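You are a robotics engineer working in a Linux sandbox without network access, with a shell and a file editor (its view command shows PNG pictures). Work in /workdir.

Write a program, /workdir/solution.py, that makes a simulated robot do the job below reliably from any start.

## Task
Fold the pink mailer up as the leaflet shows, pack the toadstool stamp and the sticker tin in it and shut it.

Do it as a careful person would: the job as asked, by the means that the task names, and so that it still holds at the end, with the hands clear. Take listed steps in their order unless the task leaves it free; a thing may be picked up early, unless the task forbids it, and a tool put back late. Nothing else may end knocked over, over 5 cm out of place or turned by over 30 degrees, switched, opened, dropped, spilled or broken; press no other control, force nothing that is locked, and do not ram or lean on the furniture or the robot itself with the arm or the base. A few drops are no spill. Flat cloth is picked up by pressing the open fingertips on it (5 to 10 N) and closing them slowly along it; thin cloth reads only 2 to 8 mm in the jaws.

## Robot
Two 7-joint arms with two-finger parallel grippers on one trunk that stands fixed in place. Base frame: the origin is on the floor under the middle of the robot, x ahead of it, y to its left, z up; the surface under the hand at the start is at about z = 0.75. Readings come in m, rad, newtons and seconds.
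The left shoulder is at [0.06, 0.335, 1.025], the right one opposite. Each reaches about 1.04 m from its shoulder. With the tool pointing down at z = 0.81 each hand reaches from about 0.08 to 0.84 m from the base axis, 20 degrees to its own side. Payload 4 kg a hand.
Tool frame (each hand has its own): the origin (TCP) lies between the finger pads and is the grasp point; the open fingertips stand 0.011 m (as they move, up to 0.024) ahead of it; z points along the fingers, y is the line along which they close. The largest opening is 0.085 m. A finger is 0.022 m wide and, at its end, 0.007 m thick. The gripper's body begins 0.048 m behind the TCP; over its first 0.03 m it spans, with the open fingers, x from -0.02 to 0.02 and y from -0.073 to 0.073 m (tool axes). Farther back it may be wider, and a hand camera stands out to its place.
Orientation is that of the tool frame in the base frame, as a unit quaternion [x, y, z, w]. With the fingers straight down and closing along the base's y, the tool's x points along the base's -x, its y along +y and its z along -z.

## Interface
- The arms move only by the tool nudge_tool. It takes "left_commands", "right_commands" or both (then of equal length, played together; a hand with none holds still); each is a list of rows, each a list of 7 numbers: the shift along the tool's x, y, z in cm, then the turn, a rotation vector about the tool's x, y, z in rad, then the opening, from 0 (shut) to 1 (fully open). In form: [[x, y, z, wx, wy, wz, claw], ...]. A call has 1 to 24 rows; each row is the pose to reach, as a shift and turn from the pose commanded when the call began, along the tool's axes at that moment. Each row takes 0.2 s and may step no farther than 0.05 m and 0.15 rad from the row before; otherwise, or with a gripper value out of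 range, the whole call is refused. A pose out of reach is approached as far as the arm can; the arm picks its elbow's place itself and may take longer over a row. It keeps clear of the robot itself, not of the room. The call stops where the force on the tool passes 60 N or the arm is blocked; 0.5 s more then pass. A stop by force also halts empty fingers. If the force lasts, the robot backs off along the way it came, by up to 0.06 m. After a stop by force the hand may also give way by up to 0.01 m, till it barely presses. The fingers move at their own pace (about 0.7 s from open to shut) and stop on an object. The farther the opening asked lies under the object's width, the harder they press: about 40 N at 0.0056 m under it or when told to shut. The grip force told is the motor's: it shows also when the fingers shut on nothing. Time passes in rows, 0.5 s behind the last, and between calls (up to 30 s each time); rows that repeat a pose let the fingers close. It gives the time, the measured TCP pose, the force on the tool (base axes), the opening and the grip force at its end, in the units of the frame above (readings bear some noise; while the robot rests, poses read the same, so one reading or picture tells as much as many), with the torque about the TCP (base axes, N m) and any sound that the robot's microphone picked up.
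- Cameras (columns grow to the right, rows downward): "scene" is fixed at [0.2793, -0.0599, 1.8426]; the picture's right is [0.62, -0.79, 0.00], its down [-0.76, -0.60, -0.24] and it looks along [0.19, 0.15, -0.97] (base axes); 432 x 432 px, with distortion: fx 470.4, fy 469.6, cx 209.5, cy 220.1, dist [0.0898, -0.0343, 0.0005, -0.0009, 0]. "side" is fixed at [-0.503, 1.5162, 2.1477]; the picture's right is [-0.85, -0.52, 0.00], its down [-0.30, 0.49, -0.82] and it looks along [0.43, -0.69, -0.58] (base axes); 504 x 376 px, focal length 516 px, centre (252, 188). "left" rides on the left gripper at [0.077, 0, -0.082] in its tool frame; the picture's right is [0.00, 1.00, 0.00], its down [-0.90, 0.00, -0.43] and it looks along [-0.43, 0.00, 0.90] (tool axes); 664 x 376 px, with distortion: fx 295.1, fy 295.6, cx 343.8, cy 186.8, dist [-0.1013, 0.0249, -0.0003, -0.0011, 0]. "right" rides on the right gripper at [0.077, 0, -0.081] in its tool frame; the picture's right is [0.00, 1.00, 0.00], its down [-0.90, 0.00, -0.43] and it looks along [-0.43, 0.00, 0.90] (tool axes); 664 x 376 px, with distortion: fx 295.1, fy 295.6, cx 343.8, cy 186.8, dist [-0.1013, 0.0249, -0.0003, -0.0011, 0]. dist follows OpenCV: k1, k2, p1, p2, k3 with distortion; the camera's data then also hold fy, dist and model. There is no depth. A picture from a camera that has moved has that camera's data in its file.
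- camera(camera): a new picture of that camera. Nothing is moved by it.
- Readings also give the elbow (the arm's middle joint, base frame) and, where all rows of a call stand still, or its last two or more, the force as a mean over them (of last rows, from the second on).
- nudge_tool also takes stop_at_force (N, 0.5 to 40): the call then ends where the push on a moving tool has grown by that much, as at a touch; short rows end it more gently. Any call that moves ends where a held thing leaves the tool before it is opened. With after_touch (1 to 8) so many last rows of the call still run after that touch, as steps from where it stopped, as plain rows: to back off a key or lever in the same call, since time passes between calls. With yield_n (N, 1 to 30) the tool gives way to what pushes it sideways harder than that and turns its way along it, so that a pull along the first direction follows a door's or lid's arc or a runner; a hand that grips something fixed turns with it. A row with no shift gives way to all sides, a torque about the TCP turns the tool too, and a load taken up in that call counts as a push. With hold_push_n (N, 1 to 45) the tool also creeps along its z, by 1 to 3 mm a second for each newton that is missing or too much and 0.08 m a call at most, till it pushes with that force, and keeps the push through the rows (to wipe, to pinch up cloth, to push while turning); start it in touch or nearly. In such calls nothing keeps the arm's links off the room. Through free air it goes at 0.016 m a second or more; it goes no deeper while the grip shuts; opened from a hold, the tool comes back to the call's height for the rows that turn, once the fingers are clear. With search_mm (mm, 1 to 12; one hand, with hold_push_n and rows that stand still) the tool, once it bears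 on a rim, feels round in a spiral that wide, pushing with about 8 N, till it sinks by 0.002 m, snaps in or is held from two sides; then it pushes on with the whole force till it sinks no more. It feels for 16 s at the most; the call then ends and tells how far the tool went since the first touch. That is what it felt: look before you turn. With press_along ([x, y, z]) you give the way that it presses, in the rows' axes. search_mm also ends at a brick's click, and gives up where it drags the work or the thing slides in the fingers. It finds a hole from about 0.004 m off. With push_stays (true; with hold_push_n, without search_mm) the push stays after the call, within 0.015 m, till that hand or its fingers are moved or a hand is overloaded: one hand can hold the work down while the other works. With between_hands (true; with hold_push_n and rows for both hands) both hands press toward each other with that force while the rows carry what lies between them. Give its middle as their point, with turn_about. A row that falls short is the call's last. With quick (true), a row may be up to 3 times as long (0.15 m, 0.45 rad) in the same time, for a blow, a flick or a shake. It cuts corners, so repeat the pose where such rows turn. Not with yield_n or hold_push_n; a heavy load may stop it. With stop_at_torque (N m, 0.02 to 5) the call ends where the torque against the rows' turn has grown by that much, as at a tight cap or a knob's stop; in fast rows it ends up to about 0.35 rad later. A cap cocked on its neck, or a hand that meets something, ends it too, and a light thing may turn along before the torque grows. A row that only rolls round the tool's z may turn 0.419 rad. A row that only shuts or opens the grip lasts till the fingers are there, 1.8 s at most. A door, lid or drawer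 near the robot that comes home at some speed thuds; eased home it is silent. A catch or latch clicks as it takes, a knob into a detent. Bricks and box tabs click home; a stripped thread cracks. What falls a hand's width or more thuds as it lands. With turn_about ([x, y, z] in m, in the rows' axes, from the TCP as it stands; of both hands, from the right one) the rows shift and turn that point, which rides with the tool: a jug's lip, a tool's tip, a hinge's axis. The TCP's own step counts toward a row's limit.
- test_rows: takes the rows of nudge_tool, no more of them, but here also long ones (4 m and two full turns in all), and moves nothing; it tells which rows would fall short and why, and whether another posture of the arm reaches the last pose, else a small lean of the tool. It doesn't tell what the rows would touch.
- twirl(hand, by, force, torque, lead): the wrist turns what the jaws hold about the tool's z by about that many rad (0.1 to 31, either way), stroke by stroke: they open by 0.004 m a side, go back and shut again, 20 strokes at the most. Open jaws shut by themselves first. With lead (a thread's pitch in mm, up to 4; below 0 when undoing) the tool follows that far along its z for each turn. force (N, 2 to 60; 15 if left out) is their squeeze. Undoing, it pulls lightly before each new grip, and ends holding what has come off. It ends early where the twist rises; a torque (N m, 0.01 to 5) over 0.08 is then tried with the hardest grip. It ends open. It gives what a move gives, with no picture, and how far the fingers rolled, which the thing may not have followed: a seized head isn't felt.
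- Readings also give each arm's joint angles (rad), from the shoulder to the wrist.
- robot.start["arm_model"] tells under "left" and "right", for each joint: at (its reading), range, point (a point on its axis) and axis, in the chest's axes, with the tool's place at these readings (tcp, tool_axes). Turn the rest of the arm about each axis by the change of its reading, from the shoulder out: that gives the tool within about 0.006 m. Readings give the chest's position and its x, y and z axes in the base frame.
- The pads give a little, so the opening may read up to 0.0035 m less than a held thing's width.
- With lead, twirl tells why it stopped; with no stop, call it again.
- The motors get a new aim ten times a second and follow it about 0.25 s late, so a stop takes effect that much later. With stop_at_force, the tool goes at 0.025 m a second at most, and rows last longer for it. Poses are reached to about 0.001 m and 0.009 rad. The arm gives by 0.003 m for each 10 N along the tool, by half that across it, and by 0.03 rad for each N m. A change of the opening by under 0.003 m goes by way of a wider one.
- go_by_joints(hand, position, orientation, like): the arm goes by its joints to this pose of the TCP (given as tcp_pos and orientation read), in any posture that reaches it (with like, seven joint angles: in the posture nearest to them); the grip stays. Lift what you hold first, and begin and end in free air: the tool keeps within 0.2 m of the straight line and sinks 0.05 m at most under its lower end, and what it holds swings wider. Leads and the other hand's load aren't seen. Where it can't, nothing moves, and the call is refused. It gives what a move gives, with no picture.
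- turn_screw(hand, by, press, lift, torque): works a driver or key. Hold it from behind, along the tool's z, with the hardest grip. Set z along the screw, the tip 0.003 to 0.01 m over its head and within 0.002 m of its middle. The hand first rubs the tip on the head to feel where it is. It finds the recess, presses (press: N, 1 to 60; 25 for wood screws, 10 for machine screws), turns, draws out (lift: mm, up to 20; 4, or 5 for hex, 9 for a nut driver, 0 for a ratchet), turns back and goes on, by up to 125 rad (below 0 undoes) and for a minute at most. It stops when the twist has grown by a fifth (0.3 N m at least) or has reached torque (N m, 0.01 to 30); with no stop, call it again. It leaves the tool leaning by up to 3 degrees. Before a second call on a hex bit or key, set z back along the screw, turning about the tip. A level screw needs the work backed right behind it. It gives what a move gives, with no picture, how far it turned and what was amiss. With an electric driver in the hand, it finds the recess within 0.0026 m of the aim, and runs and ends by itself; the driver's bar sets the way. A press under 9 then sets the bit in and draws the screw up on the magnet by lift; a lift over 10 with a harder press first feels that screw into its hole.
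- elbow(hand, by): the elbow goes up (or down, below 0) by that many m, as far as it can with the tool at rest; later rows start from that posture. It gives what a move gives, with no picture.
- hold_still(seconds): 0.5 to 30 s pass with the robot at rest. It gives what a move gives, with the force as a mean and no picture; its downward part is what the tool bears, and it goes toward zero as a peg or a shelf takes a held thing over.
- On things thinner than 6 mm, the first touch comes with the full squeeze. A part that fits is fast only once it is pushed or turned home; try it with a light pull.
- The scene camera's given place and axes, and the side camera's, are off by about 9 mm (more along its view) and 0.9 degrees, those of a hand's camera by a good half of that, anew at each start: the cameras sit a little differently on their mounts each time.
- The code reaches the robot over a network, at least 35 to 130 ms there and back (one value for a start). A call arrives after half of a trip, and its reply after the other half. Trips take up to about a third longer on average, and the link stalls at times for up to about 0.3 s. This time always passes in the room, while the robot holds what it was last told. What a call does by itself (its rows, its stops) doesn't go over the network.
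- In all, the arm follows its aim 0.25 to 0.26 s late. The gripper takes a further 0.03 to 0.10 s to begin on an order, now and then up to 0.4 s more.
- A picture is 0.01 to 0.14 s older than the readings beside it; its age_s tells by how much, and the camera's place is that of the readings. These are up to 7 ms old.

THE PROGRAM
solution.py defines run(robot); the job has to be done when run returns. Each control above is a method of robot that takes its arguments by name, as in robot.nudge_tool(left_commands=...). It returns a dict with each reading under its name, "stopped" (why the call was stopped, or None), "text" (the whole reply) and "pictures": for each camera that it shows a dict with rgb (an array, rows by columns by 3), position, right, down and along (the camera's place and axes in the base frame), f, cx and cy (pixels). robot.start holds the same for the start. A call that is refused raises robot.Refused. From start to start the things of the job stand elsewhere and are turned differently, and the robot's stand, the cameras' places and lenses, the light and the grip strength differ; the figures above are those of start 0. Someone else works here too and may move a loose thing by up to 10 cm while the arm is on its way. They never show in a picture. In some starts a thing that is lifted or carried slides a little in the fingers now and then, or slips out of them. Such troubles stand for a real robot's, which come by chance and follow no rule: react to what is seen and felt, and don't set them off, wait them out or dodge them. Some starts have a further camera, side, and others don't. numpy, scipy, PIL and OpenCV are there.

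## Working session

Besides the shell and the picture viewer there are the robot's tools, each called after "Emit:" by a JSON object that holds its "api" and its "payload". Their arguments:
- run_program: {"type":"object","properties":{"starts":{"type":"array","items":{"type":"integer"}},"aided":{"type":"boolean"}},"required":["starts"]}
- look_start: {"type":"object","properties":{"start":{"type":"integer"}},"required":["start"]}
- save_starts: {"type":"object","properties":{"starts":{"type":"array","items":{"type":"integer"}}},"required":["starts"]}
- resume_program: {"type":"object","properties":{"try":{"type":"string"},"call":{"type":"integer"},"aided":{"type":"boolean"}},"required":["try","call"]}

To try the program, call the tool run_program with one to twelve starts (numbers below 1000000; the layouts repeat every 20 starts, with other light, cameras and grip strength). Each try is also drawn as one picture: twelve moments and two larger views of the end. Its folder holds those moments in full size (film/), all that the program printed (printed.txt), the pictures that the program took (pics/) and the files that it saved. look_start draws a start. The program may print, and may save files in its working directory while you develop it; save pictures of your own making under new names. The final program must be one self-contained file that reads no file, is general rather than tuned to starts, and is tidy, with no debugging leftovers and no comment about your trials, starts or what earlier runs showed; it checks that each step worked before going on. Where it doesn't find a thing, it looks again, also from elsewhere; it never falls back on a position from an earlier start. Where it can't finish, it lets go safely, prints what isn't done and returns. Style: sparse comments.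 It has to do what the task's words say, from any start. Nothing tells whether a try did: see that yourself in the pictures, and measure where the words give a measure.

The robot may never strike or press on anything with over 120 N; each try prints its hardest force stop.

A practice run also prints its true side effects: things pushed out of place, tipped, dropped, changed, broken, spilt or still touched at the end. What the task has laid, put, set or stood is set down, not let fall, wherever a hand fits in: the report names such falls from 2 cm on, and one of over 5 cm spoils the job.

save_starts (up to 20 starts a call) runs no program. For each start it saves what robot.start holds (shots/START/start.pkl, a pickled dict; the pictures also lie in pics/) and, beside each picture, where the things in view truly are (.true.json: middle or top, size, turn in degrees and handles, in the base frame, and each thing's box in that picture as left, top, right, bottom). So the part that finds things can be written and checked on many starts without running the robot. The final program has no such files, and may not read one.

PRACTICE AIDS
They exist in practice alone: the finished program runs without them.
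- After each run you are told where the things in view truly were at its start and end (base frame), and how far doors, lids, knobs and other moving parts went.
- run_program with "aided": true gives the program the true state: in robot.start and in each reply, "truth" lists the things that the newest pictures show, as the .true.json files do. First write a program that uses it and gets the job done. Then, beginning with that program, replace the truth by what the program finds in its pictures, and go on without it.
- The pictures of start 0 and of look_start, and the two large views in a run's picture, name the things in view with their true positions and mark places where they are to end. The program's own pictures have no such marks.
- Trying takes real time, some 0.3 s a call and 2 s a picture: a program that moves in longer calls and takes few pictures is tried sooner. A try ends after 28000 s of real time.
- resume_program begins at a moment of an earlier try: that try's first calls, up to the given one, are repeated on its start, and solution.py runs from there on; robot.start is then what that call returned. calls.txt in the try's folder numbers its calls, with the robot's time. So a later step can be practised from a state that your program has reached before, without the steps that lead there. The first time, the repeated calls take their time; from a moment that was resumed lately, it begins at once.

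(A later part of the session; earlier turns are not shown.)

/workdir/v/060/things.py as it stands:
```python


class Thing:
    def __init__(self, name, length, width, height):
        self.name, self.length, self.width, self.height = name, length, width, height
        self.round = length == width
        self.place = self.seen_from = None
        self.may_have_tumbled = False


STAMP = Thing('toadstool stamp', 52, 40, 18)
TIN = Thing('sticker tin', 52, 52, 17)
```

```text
truly, at the start (base frame, m): pink mailer middle [0.449, 0.018, 0.751], turned 3.0 degrees; toadstool stamp middle [0.37, 0.422, 0.759], turned 1.0 degrees; pink mailer inside top [0.449, 0.022, 0.753], turned 3.0 degrees; sticker tin middle [0.473, -0.186, 0.758], turned 130.0 degrees; pink mailer front wall middle [0.453, -0.064, 0.751], turned to 0.0 degrees (shut 90.0, open 0.0); pink mailer right front ear middle [0.561, -0.058, 0.751], turned to -0.0 degrees (shut 90.0, open 0.0); pink mailer lid middle [0.441, 0.183, 0.751], turned to -0.0 degrees (shut 90.0, open 0.0); pink mailer tuck flap middle [0.437, 0.26, 0.751], turned to -0.0 degrees (shut 90.0, open 0.0); pink mailer left lid wing middle [0.343, 0.178, 0.751], turned to 0.0 degrees (shut 90.0, open 0.0); pink mailer back wall middle [0.445, 0.101, 0.751], turned to -0.0 degrees (shut 90.0, open 0.0); pink mailer left front ear middle [0.344, -0.068, 0.751], turned to -0.0 degrees (shut 90.0, open 0.0); pink mailer right lid wing middle [0.539, 0.188, 0.751], turned to 0.0 degrees (shut 90.0, open 0.0); pink mailer left back ear middle [0.337, 0.095, 0.751], turned to 0.0 degrees (shut 90.0, open 0.0); pink mailer right outer wall middle [0.567, 0.024, 0.751], turned to -0.0 degrees (shut 90.0, open 0.0); mailer leaflet middle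 [0.781, -0.046, 0.883], turned -101.0 degrees; pink mailer right wall top middle [0.6, 0.025, 0.751], turned to 0.0 degrees (shut 90.0, open 0.0)
truly, at the end (base frame, m): pink mailer middle [0.529, 0.071, 0.751], turned -85.0 degrees; toadstool stamp middle [0.524, 0.119, 0.762], turned -174.0 degrees; pink mailer inside top [0.533, 0.071, 0.753], turned -85.0 degrees; sticker tin middle [0.527, 0.056, 0.761], turned -166.0 degrees; pink mailer right wall top middle [0.535, -0.014, 0.81], turned to 91.3 degrees (shut 90.0, open 0.0); pink mailer left wall top middle [0.522, 0.156, 0.81], turned to 91.0 degrees (shut 90.0, open 0.0); pink mailer right outer wall middle [0.536, -0.017, 0.781], turned to 89.5 degrees (shut 90.0, open 0.0); pink mailer left outer wall middle [0.521, 0.159, 0.781], turned to 89.5 degrees (shut 90.0, open 0.0); pink mailer right lid wing middle [0.536, -0.005, 0.787], turned to 90.5 degrees (shut 90.0, open 0.0); pink mailer left back ear middle [0.551, 0.158, 0.779], turned to 89.5 degrees (shut 90.0, open 0.0); pink mailer left lid wing middle [0.523, 0.148, 0.787], turned to 90.1 degrees (shut 90.0, open 0.0); pink mailer right inner wall middle [0.535, -0.01, 0.781], turned to 88.0 degrees (shut 90.0, open 0.0); pink mailer right front ear middle [0.505, -0.016, 0.78], turned to 89.5 degrees (shut 90.0, open 0.0); pink mailer left inner wall middle [0.522, 0.152, 0.781], turned to 88.3 degrees (shut 90.0, open 0.0); pink mailer right back ear middle [0.565, -0.011, 0.779], turned to 89.5 degrees (shut 90.0, open 0.0); pink mailer left front ear middle [0.491, 0.153, 0.78], turned to 89.5 degrees (shut 90.0, open 0.0)
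truly, parts that move: pink mailer front wall turns from 90 (shut) to 0 (open) degrees: 0 at the start, 0 to 152.8 on the way, 89.2 at the end; pink mailer right front ear turns from 90 (shut) to 0 (open) degrees: -0 at the start, -38.9 to 172 on the way, 89.5 at the end; pink mailer lid turns from 90 (shut) to 0 (open) degrees: -0 at the start, -6.5 to 91.3 on the way, 91.2 at the end; pink mailer tuck flap turns from 90 (shut) to 0 (open) degrees: -0 at the start, -0 to 111.4 on the way, 88.3 at the end; pink mailer left lid wing turns from 90 (shut) to 0 (open) degrees: 0 at the start, 0 to 172 on the way, 90.1 at the end; pink mailer back wall turns from 90 (shut) to 0 (open) degrees: -0 at the start, -0 to 150.2 on the way, 91.2 at the end; pink mailer left front ear turns from 90 (shut) to 0 (open) degrees: -0 at the start, -38.9 to 171.2 on the way, 89.5 at the end; pink mailer right lid wing turns from 90 (shut) to 0 (open) degrees: 0 at the start, 0 to 172 on the way, 90.5 at the end
[430] The mailer is folded, packed and shut.
END 529,71 5 t0 bw=91 fw=89 lbe=90 lfe=90 liw=88 llw=90 low=90 lwt=91 l=91 rbe=90 rfe=90 riw=88 rlw=90 row=90 rwt=91 tf=88

start 130: the program ran to its end; ended at 851 s after 462 calls; force stops 0; side effects: none; picture: runs/060_start130/film.png
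truly, at the start (base frame, m): pink mailer middle [0.426, -0.073, 0.751], turned -62.0 degrees; toadstool stamp middle [0.423, 0.341, 0.759], turned -160.0 degrees; pink mailer inside top [0.43, -0.071, 0.753], turned -62.0 degrees; sticker tin middle [0.355, -0.299, 0.758], turned -161.0 degrees; pink mailer right inner wall middle [0.511, -0.235, 0.751], turned to 0.0 degrees (shut 90.0, open 0.0); pink mailer left lid wing middle [0.526, 0.091, 0.751], turned to 0.0 degrees (shut 90.0, open 0.0); pink mailer right wall top middle [0.496, -0.206, 0.751], turned to 0.0 degrees (shut 90.0, open 0.0); pink mailer right outer wall middle [0.481, -0.177, 0.751], turned to -0.0 degrees (shut 90.0, open 0.0); pink mailer right front ear middle [0.404, -0.207, 0.751], turned to -0.0 degrees (shut 90.0, open 0.0); pink mailer left back ear middle [0.448, 0.061, 0.751], turned to 0.0 degrees (shut 90.0, open 0.0); pink mailer right back ear middle [0.549, -0.131, 0.751], turned to 0.0 degrees (shut 90.0, open 0.0); pink mailer lid middle [0.572, 0.004, 0.751], turned to -0.0 degrees (shut 90.0, open 0.0); pink mailer tuck flap middle [0.64, 0.04, 0.751], turned to -0.0 degrees (shut 90.0, open 0.0); pink mailer left inner wall middle [0.341, 0.089, 0.751], turned to 0.0 degrees (shut 90.0, open 0.0); pink mailer left wall top middle [0.356, 0.06, 0.751], turned to 0.0 degrees (shut 90.0, open 0.0); pink mailer left outer wall middle [0.371, 0.031, 0.751], turned to -0.0 degrees (shut 90.0, open 0.0)
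truly, at the end (base frame, m): pink mailer middle [0.526, 0.07, 0.751], turned -89.0 degrees; toadstool stamp middle [0.525, 0.115, 0.762], turned 2.0 degrees; pink mailer inside top [0.53, 0.07, 0.753], turned -89.0 degrees; sticker tin middle [0.523, 0.052, 0.761], turned -100.0 degrees; pink mailer right wall top middle [0.527, -0.016, 0.81], turned to 90.8 degrees (shut 90.0, open 0.0); pink mailer left wall top middle [0.524, 0.155, 0.811], turned to 90.4 degrees (shut 90.0, open 0.0); pink mailer right outer wall middle [0.527, -0.019, 0.781], turned to 89.5 degrees (shut 90.0, open 0.0); pink mailer left outer wall middle [0.524, 0.158, 0.781], turned to 89.5 degrees (shut 90.0, open 0.0); pink mailer right lid wing middle [0.527, -0.007, 0.787], turned to 89.8 degrees (shut 90.0, open 0.0); pink mailer left lid wing middle [0.525, 0.146, 0.787], turned to 91.1 degrees (shut 90.0, open 0.0); pink mailer right inner wall middle [0.527, -0.012, 0.781], turned to 88.5 degrees (shut 90.0, open 0.0); pink mailer right back ear middle [0.556, -0.015, 0.779], turned to 89.5 degrees (shut 90.0, open 0.0); pink mailer left back ear middle [0.554, 0.155, 0.779], turned to 89.5 degrees (shut 90.0, open 0.0); pink mailer left inner wall middle [0.524, 0.151, 0.781], turned to 89.0 degrees (shut 90.0, open 0.0); pink mailer right front ear middle [0.496, -0.016, 0.78], turned to 89.5 degrees (shut 90.0, open 0.0); pink mailer left front ear middle [0.494, 0.154, 0.78], turned to 89.5 degrees (shut 90.0, open 0.0)
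truly, parts that move: pink mailer right inner wall turns from 90 (shut) to 0 (open) degrees: 0 at the start, 0 to 105.4 on the way, 88.5 at the end; pink mailer left lid wing turns from 90 (shut) to 0 (open) degrees: 0 at the start, 0 to 172 on the way, 91.1 at the end; pink mailer right wall top turns from 90 (shut) to 0 (open) degrees: 0 at the start, -0.9 to 99.2 on the way, 90.8 at the end; pink mailer right outer wall turns from 90 (shut) to 0 (open) degrees: -0 at the start, -0.1 to 90.4 on the way, 89.5 at the end; pink mailer right front ear turns from 90 (shut) to 0 (open) degrees: -0 at the start, -38.1 to 172 on the way, 89.5 at the end; pink mailer left back ear turns from 90 (shut) to 0 (open) degrees: 0 at the start, -33.5 to 166.2 on the way, 89.5 at the end; pink mailer right back ear turns from 90 (shut) to 0 (open) degrees: 0 at the start, -33.5 to 164.2 on the way, 89.5 at the end; pink mailer lid turns from 90 (shut) to 0 (open) degrees: -0 at the start, -6.5 to 90.8 on the way, 90.8 at the end
[39] trouble when trying to move the sticker tin out of the way: stopped in row 6 (right hand): the held thing left the tool; the commanded pose is now the measured one
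[462] The mailer is folded, packed and shut.
END 526,70 1 t0 bw=91 fw=89 lbe=90 lfe=90 liw=89 llw=91 low=90 lwt=90 l=91 rbe=90 rfe=90 riw=88 rlw=90 row=90 rwt=91 tf=89

start 131: the program ran to its end; ended at 777 s after 426 calls; force stops 0; side effects: none; picture: runs/060_start131/film.png
truly, at the start (base frame, m): pink mailer middle [0.523, 0.014, 0.751], turned -147.0 degrees; toadstool stamp middle [0.507, 0.394, 0.759], turned 102.0 degrees; pink mailer inside top [0.525, 0.011, 0.753], turned -147.0 degrees; sticker tin middle [0.335, -0.261, 0.758], turned -64.0 degrees; pink mailer left front ear middle [0.569, 0.142, 0.751], turned to -0.0 degrees (shut 90.0, open 0.0); pink mailer front wall middle [0.477, 0.083, 0.751], turned to 0.0 degrees (shut 90.0, open 0.0); pink mailer left outer wall middle [0.621, 0.079, 0.751], turned to -0.0 degrees (shut 90.0, open 0.0); pink mailer left wall top middle [0.649, 0.097, 0.751], turned to 0.0 degrees (shut 90.0, open 0.0); pink mailer right back ear middle [0.477, -0.113, 0.751], turned to 0.0 degrees (shut 90.0, open 0.0); pink mailer left inner wall middle [0.676, 0.115, 0.751], turned to 0.0 degrees (shut 90.0, open 0.0); pink mailer right wall top middle [0.397, -0.068, 0.751], turned to 0.0 degrees (shut 90.0, open 0.0); pink mailer right inner wall middle [0.37, -0.086, 0.751], turned to 0.0 degrees (shut 90.0, open 0.0); pink mailer right outer wall middle [0.424, -0.05, 0.751], turned to -0.0 degrees (shut 90.0, open 0.0); pink mailer right lid wing middle [0.531, -0.178, 0.751], turned to 0.0 degrees (shut 90.0, open 0.0); pink mailer right front ear middle [0.387, 0.023, 0.751], turned to -0.0 degrees (shut 90.0, open 0.0); pink mailer back wall middle [0.568, -0.055, 0.751], turned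 to -0.0 degrees (shut 90.0, open 0.0)
truly, at the end (base frame, m): pink mailer middle [0.526, 0.072, 0.751], turned -86.0 degrees; toadstool stamp middle [0.523, 0.119, 0.762], turned 5.0 degrees; pink mailer inside top [0.53, 0.072, 0.753], turned -86.0 degrees; pink mailer right wall top middle [0.532, -0.013, 0.811], turned to 86.8 degrees (shut 90.0, open 0.0); pink mailer left wall top middle [0.52, 0.157, 0.811], turned to 90.2 degrees (shut 90.0, open 0.0); pink mailer right outer wall middle [0.532, -0.016, 0.781], turned to 89.5 degrees (shut 90.0, open 0.0); pink mailer right lid wing middle [0.532, -0.004, 0.787], turned to 90.7 degrees (shut 90.0, open 0.0); pink mailer right inner wall middle [0.531, -0.009, 0.782], turned to 92.5 degrees (shut 90.0, open 0.0); pink mailer left outer wall middle [0.52, 0.161, 0.781], turned to 89.5 degrees (shut 90.0, open 0.0); pink mailer right front ear middle [0.501, -0.015, 0.78], turned to 89.5 degrees (shut 90.0, open 0.0); pink mailer right back ear middle [0.561, -0.011, 0.779], turned to 89.5 degrees (shut 90.0, open 0.0); pink mailer left lid wing middle [0.521, 0.149, 0.787], turned to 90.7 degrees (shut 90.0, open 0.0); pink mailer left back ear middle [0.549, 0.159, 0.779], turned to 89.5 degrees (shut 90.0, open 0.0); pink mailer left inner wall middle [0.52, 0.153, 0.782], turned to 89.1 degrees (shut 90.0, open 0.0); pink mailer left front ear middle [0.49, 0.155, 0.78], turned to 89.5 degrees (shut 90.0, open 0.0); pink mailer lid middle [0.526, 0.072, 0.808], turned to 91.1 degrees (shut 90.0, open 0.0)
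truly, parts that move: pink mailer left front ear turns from 90 (shut) to 0 (open) degrees: -0 at the start, -37.1 to 171.4 on the way, 89.5 at the end; pink mailer front wall turns from 90 (shut) to 0 (open) degrees: 0 at the start, -0.1 to 152.2 on the way, 89.2 at the end; pink mailer left outer wall turns from 90 (shut) to 0 (open) degrees: -0 at the start, -0.1 to 90.4 on the way, 89.5 at the end; pink mailer left wall top turns from 90 (shut) to 0 (open) degrees: 0 at the start, -0.8 to 99.1 on the way, 90.2 at the end; pink mailer right back ear turns from 90 (shut) to 0 (open) degrees: 0 at the start, -36.1 to 166.6 on the way, 89.5 at the end; pink mailer left inner wall turns from 90 (shut) to 0 (open) degrees: 0 at the start, 0 to 99 on the way, 89.1 at the end; pink mailer right wall top turns from 90 (shut) to 0 (open) degrees: 0 at the start, -0.9 to 99 on the way, 86.8 at the end; pink mailer right inner wall turns from 90 (shut) to 0 (open) degrees: 0 at the start, 0 to 109.4 on the way, 92.5 at the end
[19] trouble when trying to move the sticker tin out of the way: stopped in row 1 (right hand): the force on the tool changed by as much as was asked; the commanded pose now l
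[426] The mailer is folded, packed and shut.
END 526,72 4 t0 bw=91 fw=89 lbe=90 lfe=90 liw=89 llw=91 low=90 lwt=90 l=91 rbe=90 rfe=90 riw=92 rlw=91 row=90 rwt=87 tf=88

start 139: the program ran to its end; ended at 812 s after 446 calls; force stops 0; side effects: none; picture: runs/060_start139/film.png
truly, at the start (base frame, m): pink mailer middle [0.315, 0.134, 0.751], turned -79.0 degrees; toadstool stamp middle [0.36, 0.48, 0.759], turned -134.0 degrees; pink mailer inside top [0.319, 0.135, 0.753], turned -79.0 degrees; sticker tin middle [0.484, -0.085, 0.758], turned 95.0 degrees; pink mailer right wall top middle [0.343, -0.014, 0.751], turned to 0.0 degrees (shut 90.0, open 0.0); pink mailer right outer wall middle [0.337, 0.018, 0.751], turned to -0.0 degrees (shut 90.0, open 0.0); pink mailer right inner wall middle [0.349, -0.046, 0.751], turned to 0.0 degrees (shut 90.0, open 0.0); pink mailer right back ear middle [0.415, 0.043, 0.751], turned to 0.0 degrees (shut 90.0, open 0.0); pink mailer right front ear middle [0.255, 0.012, 0.751], turned to -0.0 degrees (shut 90.0, open 0.0); pink mailer right lid wing middle [0.495, 0.068, 0.751], turned to 0.0 degrees (shut 90.0, open 0.0); pink mailer back wall middle [0.397, 0.15, 0.751], turned to -0.0 degrees (shut 90.0, open 0.0); pink mailer front wall middle [0.234, 0.119, 0.751], turned to 0.0 degrees (shut 90.0, open 0.0); pink mailer left lid wing middle [0.458, 0.262, 0.751], turned to 0.0 degrees (shut 90.0, open 0.0); pink mailer lid middle [0.476, 0.165, 0.751], turned to -0.0 degrees (shut 90.0, open 0.0); pink mailer left back ear middle [0.375, 0.256, 0.751], turned to 0.0 degrees (shut 90.0, open 0.0); pink mailer left inner wall middle [0.28, 0.314, 0.751], turned to 0.0 degrees (shut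 90.0, open 0.0)
truly, at the end (base frame, m): pink mailer middle [0.521, 0.068, 0.751], turned -88.0 degrees; toadstool stamp middle [0.52, 0.114, 0.762], turned -177.0 degrees; pink mailer inside top [0.525, 0.068, 0.753], turned -88.0 degrees; sticker tin middle [0.519, 0.05, 0.761], turned 156.0 degrees; pink mailer right wall top middle [0.524, -0.018, 0.811], turned to 89.3 degrees (shut 90.0, open 0.0); pink mailer left wall top middle [0.518, 0.153, 0.81], turned to 90.5 degrees (shut 90.0, open 0.0); pink mailer right outer wall middle [0.524, -0.021, 0.781], turned to 89.5 degrees (shut 90.0, open 0.0); pink mailer right lid wing middle [0.524, -0.009, 0.787], turned to 90.6 degrees (shut 90.0, open 0.0); pink mailer left outer wall middle [0.518, 0.156, 0.781], turned to 89.5 degrees (shut 90.0, open 0.0); pink mailer right inner wall middle [0.524, -0.014, 0.782], turned to 90.0 degrees (shut 90.0, open 0.0); pink mailer right back ear middle [0.553, -0.017, 0.779], turned to 89.5 degrees (shut 90.0, open 0.0); pink mailer left lid wing middle [0.52, 0.144, 0.787], turned to 90.5 degrees (shut 90.0, open 0.0); pink mailer left back ear middle [0.548, 0.154, 0.779], turned to 89.5 degrees (shut 90.0, open 0.0); pink mailer left inner wall middle [0.519, 0.149, 0.781], turned to 88.8 degrees (shut 90.0, open 0.0); pink mailer left front ear middle [0.488, 0.152, 0.78], turned to 89.5 degrees (shut 90.0, open 0.0); pink mailer lid middle [0.521, 0.068, 0.808], turned to 91.2 degrees (shut 90.0, open 0.0)
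truly, parts that move: pink mailer right wall top turns from 90 (shut) to 0 (open) degrees: 0 at the start, -0.8 to 99.2 on the way, 89.3 at the end; pink mailer right outer wall turns from 90 (shut) to 0 (open) degrees: -0 at the start, -0.1 to 90.4 on the way, 89.5 at the end; pink mailer right inner wall turns from 90 (shut) to 0 (open) degrees: 0 at the start, 0 to 110.4 on the way, 90 at the end; pink mailer right back ear turns from 90 (shut) to 0 (open) degrees: 0 at the start, -35.7 to 163.9 on the way, 89.5 at the end; pink mailer right front ear turns from 90 (shut) to 0 (open) degrees: -0 at the start, -37.1 to 172 on the way, 89.5 at the end; pink mailer right lid wing turns from 90 (shut) to 0 (open) degrees: 0 at the start, 0 to 172 on the way, 90.6 at the end; pink mailer back wall turns from 90 (shut) to 0 (open) degrees: -0 at the start, -0 to 151.4 on the way, 91.3 at the end; pink mailer front wall turns from 90 (shut) to 0 (open) degrees: 0 at the start, 0 to 152.3 on the way, 89.1 at the end
[24] trouble when trying to move the sticker tin out of the way: stopped in row 9 (right hand): the held thing left the tool; the commanded pose is now the measured one
[446] The mailer is folded, packed and shut.
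END 521,68 2 t0 bw=91 fw=89 lbe=90 lfe=90 liw=89 llw=90 low=90 lwt=90 l=91 rbe=90 rfe=90 riw=90 rlw=91 row=90 rwt=89 tf=88

start 138: the program ran to its end; ended at 802 s after 457 calls; force stops 0; side effects: none; picture: runs/060_start138/film.png
truly, at the start (base frame, m): pink mailer middle [0.458, 0.128, 0.751], turned 169.0 degrees; toadstool stamp middle [0.435, 0.307, 0.759], turned -118.0 degrees; pink mailer inside top [0.457, 0.124, 0.753], turned 169.0 degrees; sticker tin middle [0.384, -0.284, 0.758], turned 40.0 degrees; pink mailer front wall middle [0.474, 0.209, 0.751], turned to 0.0 degrees (shut 90.0, open 0.0); pink mailer tuck flap middle [0.41, -0.109, 0.751], turned to -0.0 degrees (shut 90.0, open 0.0); pink mailer lid middle [0.425, -0.033, 0.751], turned to -0.0 degrees (shut 90.0, open 0.0); pink mailer left front ear middle [0.58, 0.186, 0.751], turned to -0.0 degrees (shut 90.0, open 0.0); pink mailer left lid wing middle [0.522, -0.053, 0.751], turned to 0.0 degrees (shut 90.0, open 0.0); pink mailer right front ear middle [0.368, 0.229, 0.751], turned to -0.0 degrees (shut 90.0, open 0.0); pink mailer back wall middle [0.441, 0.046, 0.751], turned to -0.0 degrees (shut 90.0, open 0.0); pink mailer right lid wing middle [0.328, -0.014, 0.751], turned to 0.0 degrees (shut 90.0, open 0.0); pink mailer left back ear middle [0.548, 0.026, 0.751], turned to 0.0 degrees (shut 90.0, open 0.0); pink mailer right back ear middle [0.335, 0.069, 0.751], turned to 0.0 degrees (shut 90.0, open 0.0); pink mailer left outer wall middle [0.573, 0.104, 0.751], turned to -0.0 degrees (shut 90.0, open 0.0); pink mailer right outer wall middle [0.342, 0.151, 0.751], turned to -0.0 degrees (shut 90.0, open 0.0)
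truly, at the end (base frame, m): pink mailer middle [0.526, 0.075, 0.751], turned -85.0 degrees; toadstool stamp middle [0.528, 0.121, 0.762], turned -176.0 degrees; pink mailer inside top [0.53, 0.075, 0.753], turned -85.0 degrees; sticker tin middle [0.528, 0.057, 0.761], turned 103.0 degrees; pink mailer right wall top middle [0.534, -0.01, 0.811], turned to 88.9 degrees (shut 90.0, open 0.0); pink mailer left wall top middle [0.518, 0.16, 0.811], turned to 88.7 degrees (shut 90.0, open 0.0); pink mailer right outer wall middle [0.534, -0.013, 0.781], turned to 89.5 degrees (shut 90.0, open 0.0); pink mailer left outer wall middle [0.518, 0.163, 0.781], turned to 89.5 degrees (shut 90.0, open 0.0); pink mailer right lid wing middle [0.535, -0.001, 0.787], turned to 90.0 degrees (shut 90.0, open 0.0); pink mailer left back ear middle [0.548, 0.163, 0.779], turned to 89.5 degrees (shut 90.0, open 0.0); pink mailer left lid wing middle [0.52, 0.152, 0.787], turned to 89.8 degrees (shut 90.0, open 0.0); pink mailer right inner wall middle [0.534, -0.006, 0.782], turned to 90.4 degrees (shut 90.0, open 0.0); pink mailer right front ear middle [0.504, -0.012, 0.78], turned to 89.5 degrees (shut 90.0, open 0.0); pink mailer left inner wall middle [0.519, 0.156, 0.782], turned to 90.6 degrees (shut 90.0, open 0.0); pink mailer right back ear middle [0.564, -0.007, 0.779], turned to 89.5 degrees (shut 90.0, open 0.0); pink mailer left front ear middle [0.488, 0.157, 0.78], turned to 89.5 degrees (shut 90.0, open 0.0)
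truly, parts that move: pink mailer front wall turns from 90 (shut) to 0 (open) degrees: 0 at the start, 0 to 152.4 on the way, 89.8 at the end; pink mailer tuck flap turns from 90 (shut) to 0 (open) degrees: -0 at the start, -0 to 105.5 on the way, 87.9 at the end; pink mailer lid turns from 90 (shut) to 0 (open) degrees: -0 at the start, -6.4 to 91.6 on the way, 91.6 at the end; pink mailer left front ear turns from 90 (shut) to 0 (open) degrees: -0 at the start, -37.5 to 171.4 on the way, 89.5 at the end; pink mailer left lid wing turns from 90 (shut) to 0 (open) degrees: 0 at the start, 0 to 172 on the way, 89.8 at the end; pink mailer right front ear turns from 90 (shut) to 0 (open) degrees: -0 at the start, -37.5 to 168.8 on the way, 89.5 at the end; pink mailer back wall turns from 90 (shut) to 0 (open) degrees: -0 at the start, -0 to 151.3 on the way, 90.6 at the end; pink mailer right lid wing turns from 90 (shut) to 0 (open) degrees: 0 at the start, 0 to 172 on the way, 90 at the end
[457] The mailer is folded, packed and shut.
END 526,75 5 t0 bw=91 fw=90 lbe=90 lfe=90 liw=91 llw=90 low=90 lwt=89 l=92 rbe=90 rfe=90 riw=90 rlw=90 row=90 rwt=89 tf=88
```

```bash
cd /workdir && ls && wc -l core.py model.py things.py eyes.py steps.py job.py && ls runs/060_start125 runs/060_start125/pics
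```

```text
__pycache__
cl.py
coll.py
core.py
cstat.py
cstat_lib.py
dbg.py
dev.py
earopt.py
earsearch.py
ends.py
ev.py
ev2.py
ev3.py
ev4.py
exp.py
eyes.py
final.py
fold.py
geo.py
ik.py
job.py
lg.py
lib0.py
mjob.py
mk.sh
mock.py
model.py
mshort.sh
mtest.py
mtest2.py
pics
pr.sh
runs
shots
showlooks.py
shut.py
solution.py
start0
steps.py
summ.sh
t1.py
t10.py
t11.py
t12.py
t13.py
t14.py
t15.py
t16.py
t17.py
t2.py
t3.py
t4.py
t5.py
t6.py
t7.py
t8.py
t9.py
tab.py
teyes.py
th.py
thg.py
things.py
tools.py
top.py
v
  260 core.py
   55 model.py
   12 things.py
  343 eyes.py
  505 steps.py
  261 job.py
 1436 total
runs/060_start125:
calls.txt
film
film.png
log.pkl
pics
printed.txt
solution.py

runs/060_start125/pics:
000_left.json
000_left.png
000_right.json
000_right.png
000_scene.json
000_scene.png
000_side.json
000_side.png
003_scene.json
003_scene.png
004_right.json
004_right.png
005_left.json
005_left.png
```

```bash
cd /workdir && cat core.py
```

```text
import re
from contextlib import suppress

import numpy as np
import cv2
from scipy.spatial.transform import Rotation

RIGHT, LEFT = 1, -1
NAME = {RIGHT: 'right', LEFT: 'left'}
FULL_OPENING = 85.4
TABLE = 0.75


class Failed(Exception):
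    pass


def vec(*a):
    return np.array(a, float)


def rot(axis, degrees):
    axis = np.asarray(axis, float)
    return Rotation.from_rotvec(axis / np.linalg.norm(axis) * np.radians(degrees)).as_matrix()


def cs(degrees):
    return np.cos(np.radians(degrees)), np.sin(np.radians(degrees))


U, V, W = np.eye(3)


def tip_length(opening):
    """How far the fingertips stand ahead of the TCP (mm)."""
    return np.sqrt(57.5 ** 2 - (37 - (FULL_OPENING - opening) / 2) ** 2) - 33


def attitude(out=0.0, back=0.0, azimuth=90.0):
    """Axes of a right hand leaning to +u and +v, its camera turned from +v toward -u."""
    lean = Rotation.from_rotvec(np.radians([-back, out, 0])).as_matrix()
    return lean @ rot(W, azimuth) @ np.array([V, U, -W]).T


def attitude_angles(R):
    axis = np.cross(W, -R[:, 2])
    size = np.linalg.norm(axis)
    lean = axis * np.arctan2(size, -R[2, 2]) / max(size, 1e-12)
    x = Rotation.from_rotvec(-lean).apply(R[:, 0].copy())
    azimuth = (np.degrees(np.arctan2(-x[0], x[1])) + 120) % 360 - 120
    return vec(np.degrees(lean[1]), -np.degrees(lean[0]), azimuth)


class Pose:
    """Middle of the fingertips, tool axes and opening of a hand (mm; a left hand is mirrored)."""

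    def __init__(self, at, R, opening=0.0, point=(0, 0, 0)):
        self.R = R if np.ndim(R) == 2 else attitude(*R)
        self.tip = np.asarray(at, float) - self.R @ np.asarray(point, float)
        self.opening = opening

    def moved(self, u=0.0, v=0.0, w=0.0, along=0.0, opening=None):
        return Pose(self.tip + vec(u, v, w) + along * self.R[:, 2], self.R,
                    self.opening if opening is None else opening)

    def lowest(self):
        return self.tip[2] - 11 * abs(self.R[2, 0]) - (self.opening / 2 + 7) * abs(self.R[2, 1])

    def at_height(self, w):
        return self.moved(w=w - self.lowest())


class Frame:
    """A place on the table: u to the right, v ahead (the mailer's lid side), w up, in mm."""

    def __init__(self, x, y, turn=0.0):
        self.origin = vec(x, y, TABLE)
        self.turn = turn
        self.R = rot(W, turn - 90)

    def to_world(self, p):
        return self.origin + np.asarray(p, float) @ self.R.T / 1000

    def to_local(self, p):
        return (np.asarray(p, float) - self.origin) @ self.R * 1000


class Linkage:
    """Predicts where an arm will put its elbow."""

    def __init__(self, model, chest):
        self.zero = vec(*model['at'])
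        self.low, self.high = np.array(model['range']).T
        self.points = np.array(model['point']) + chest
        self.axes = np.array(model['axis']) / np.linalg.norm(model['axis'], axis=1)[:, None]
        self.tool = vec(*model['tcp']) + chest, np.array(model['tool_axes']).T

    def forward(self, joints):
        R, t, points, axes = np.eye(3), np.zeros(3), [], []
        for p, a, r in zip(self.points, self.axes,
                           Rotation.from_rotvec(self.axes * (joints - self.zero)[:, None]).as_matrix()):
            points.append(R @ p + t)
            axes.append(R @ a)
            R, t = R @ r, t + R @ (p - r @ p)
        return R @ self.tool[0] + t, R @ self.tool[1], np.array(points), np.array(axes)

    def elbows(self, joints, rows):
        for p, R, _ in rows:
            free = np.ones(7, bool)
            for _ in range(3):
                t, now, points, axes = self.forward(joints)
                J = np.vstack([np.cross(axes, t - points).T, axes.T]) * free
                error = np.r_[p - t, Rotation.from_matrix(R @ now.T).as_rotvec()]
                joints = joints + J.T @ np.linalg.solve(J @ J.T + 1e-5 * np.eye(6), error)
                free &= (self.low < joints) & (joints < self.high)
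                joints = np.clip(joints, self.low, self.high)
            yield points[3]


class Arms:
    ELBOW_ROOM = {RIGHT: 0.43, LEFT: 0.58}
    POSTURE = [-0.3, 0.65, -0.6, 1.2, 0.05, 1.5, 2.55]

    def __init__(self, robot, frame, watch):
        self.robot = robot
        self.frame = frame
        self.watch = watch
        self.reading = robot.start
        self.sounds = ''
        self.pushing = set()
        chest = vec(*robot.start['chest position'])
        self.linkage = {s: Linkage(robot.start['arm_model'][NAME[s]], chest) for s in NAME}
        self.aim = {s: self.tcp(s) for s in NAME}
        self.opening = {s: min(self.width(s), FULL_OPENING) for s in NAME}

    def tcp(self, s):
        return (vec(*self.reading[NAME[s] + '_tcp_pos']),
                Rotation.from_quat(self.reading[NAME[s] + '_orientation']).as_matrix())

    def joints(self, s):
        return vec(*self.reading[NAME[s] + '_joint angles'])

    def width(self, s):
        return self.reading[NAME[s] + '_grip_width'] * 1000

    def force(self, s):
        f = self.reading.get(NAME[s] + '_mean force', self.reading[NAME[s] + '_force'])
        return vec(*f) @ self.frame.R * vec(s, 1, 1)

    def to_pose(self, s, p, R, opening):
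        tip = self.frame.to_local(p + R[:, 2] * tip_length(opening) / 1000) * vec(s, 1, 1)
        return Pose(tip, np.diag([s, 1, 1]) @ self.frame.R.T @ R @ np.diag([1, s, 1]), opening)

    def from_pose(self, s, pose):
        R = self.frame.R @ np.diag([s, 1, 1]) @ pose.R @ np.diag([1, s, 1])
        tip = self.frame.to_world(pose.tip * vec(s, 1, 1))
        return tip - R[:, 2] * tip_length(pose.opening) / 1000, R, pose.opening

    def aimed(self, s):
        return self.to_pose(s, *self.aim[s], self.opening[s])

    def measured(self, s):
        return self.to_pose(s, *self.tcp(s), min(self.width(s), FULL_OPENING))

    def track(self, s, poses, step, turn):
        """Rows of at most `step` mm and `turn` degrees through the poses."""
        def angles(pose):
            return attitude_angles(rot(W, s * self.frame.turn) @ pose.R)

        rows, a = [], self.aimed(s)
        for b in poses:
            ea, eb = angles(a), angles(b)
            n = max(1, int(np.ceil(max(np.linalg.norm(b.tip - a.tip) / step,
                                       np.linalg.norm(eb - ea) / turn) - 1e-6)))
            for t in np.arange(1, n + 1) / n:
                R = rot(W, -s * self.frame.turn) @ attitude(*(ea + t * (eb - ea)))
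                between = Pose(a.tip + t * (b.tip - a.tip), R, a.opening + t * (b.opening - a.opening))
                rows.append(self.from_pose(s, between))
            a = b
        return rows

    def commands(self, s, rows):
        p0, R0 = self.aim[s]
        return [[*map(float, (p - p0) @ R0 * 100), *map(float, Rotation.from_matrix(R0.T @ R).as_rotvec()),
                 float(np.clip(opening / FULL_OPENING, 0, 1))] for p, R, opening in rows]

    def rows_with_room(self, s, rows, extra=0.0):
        """How many rows can run before the elbow swings out toward the furniture."""
        elbows = self.linkage[s].elbows(self.joints(s), rows)
        limit = max(self.ELBOW_ROOM[s] + extra, -s * self.reading[NAME[s] + '_elbow'][1] + 0.005)
        return next((i for i, elbow in enumerate(elbows) if -s * elbow[1] > limit), len(rows))

    def straighten(self, s):
        """Brings the arm back to its usual posture and its aim where it has drifted from them."""
        if np.abs(self.joints(s) - self.POSTURE)[[0, 2, 4]].max() > 0.25 or s in self.pushing:
            self.pushing.discard(s)
            p, R = self.aim[s]
            self.reading = self.robot.go_by_joints(hand=NAME[s], position=p.tolist(), like=self.POSTURE,
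                                                   orientation=Rotation.from_matrix(R).as_quat().tolist())
            note(self)

    def play(self, tracks, rest=0, carrying=False, **options):
        n = max(map(len, tracks.values())) + rest
        tracks = {s: t + t[-1:] * (n - len(t)) for s, t in tracks.items()}
        while n:
            m = min(n, 24)
            for s, t in tracks.items():
                for _ in range(3):
                    if self.rows_with_room(s, t[:m]) < min(m, 3) and self.joints(s)[5] > 0.35:
                        self.reading = self.robot.elbow(hand=NAME[s], by=0.02)
                if not self.rows_with_room(s, t[:1], 0.07):
                    raise Failed('the elbow would swing out too far')
                m = max(1, self.rows_with_room(s, t[:m]))
            self.reading = self.robot.nudge_tool(**{NAME[s] + '_commands': self.commands(s, t[:m])
                                                    for s, t in tracks.items()}, **options)
            self.sounds += str(self.reading.get('heard', ''))
            note(self)
            stopped = self.reading['stopped']
            if stopped:
                for s in {*tracks, *(set(NAME) - self.pushing)}:
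                    tracks.setdefault(s, [(*self.aim[s], self.opening[s])] * n)
                    self.aim[s] = self.tcp(s)
                if carrying or 'left the tool' not in stopped:
                    raise Failed(stopped)
                m = max(0, int(re.search(r'row (\d+)', stopped).group(1)) - 2)
            elif any('out of reach' in key for key in self.reading):
                self.aim = {s: self.tcp(s) for s in NAME}
                raise Failed('a pose was out of reach')
            else:
                for s, t in tracks.items():
                    self.aim[s], self.opening[s] = t[m - 1][:2], t[m - 1][2]
            n -= m
            tracks = {s: t[m:] for s, t in tracks.items()}

    def keep_pushing(self, s, force):
        self.move(s, self.aimed(s), rest=2, hold_push_n=force, push_stays=True)
        self.pushing.add(s)

    def move(self, s, *poses, **options):
        self.move_both({s: poses}, **options)

    def move_both(self, paths, step=30.0, turn=7.0, **options):
        self.play({s: self.track(s, poses, step, turn) for s, poses in paths.items()}, **options)

    def approach(self, poses, distance=100.0):
        """Comes down on the mailer, and looks on the way that it is still in its place."""
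        for along, step in ((-distance, 30), (0, 11)):
            self.move_both({s: [pose.moved(along=along)] for s, pose in poses.items()}, step=step)
            self.watch()

    def carry(self, poses, goal):
        """Keeps the hands' poses while the frame slides to the goal."""
        start, tracks = self.frame, {s: [] for s in poses}
        n = int(np.linalg.norm(goal.origin - start.origin) * 70 + abs(goal.turn - start.turn) / 7) + 1
        for t in np.arange(1, n + 1) / n:
            self.frame = Frame(*(start.origin + t * (goal.origin - start.origin))[:2],
                               start.turn + t * (goal.turn - start.turn))
            for s, pose in poses.items():
                tracks[s].append(self.from_pose(s, pose))
        self.play(tracks, rest=2)
```

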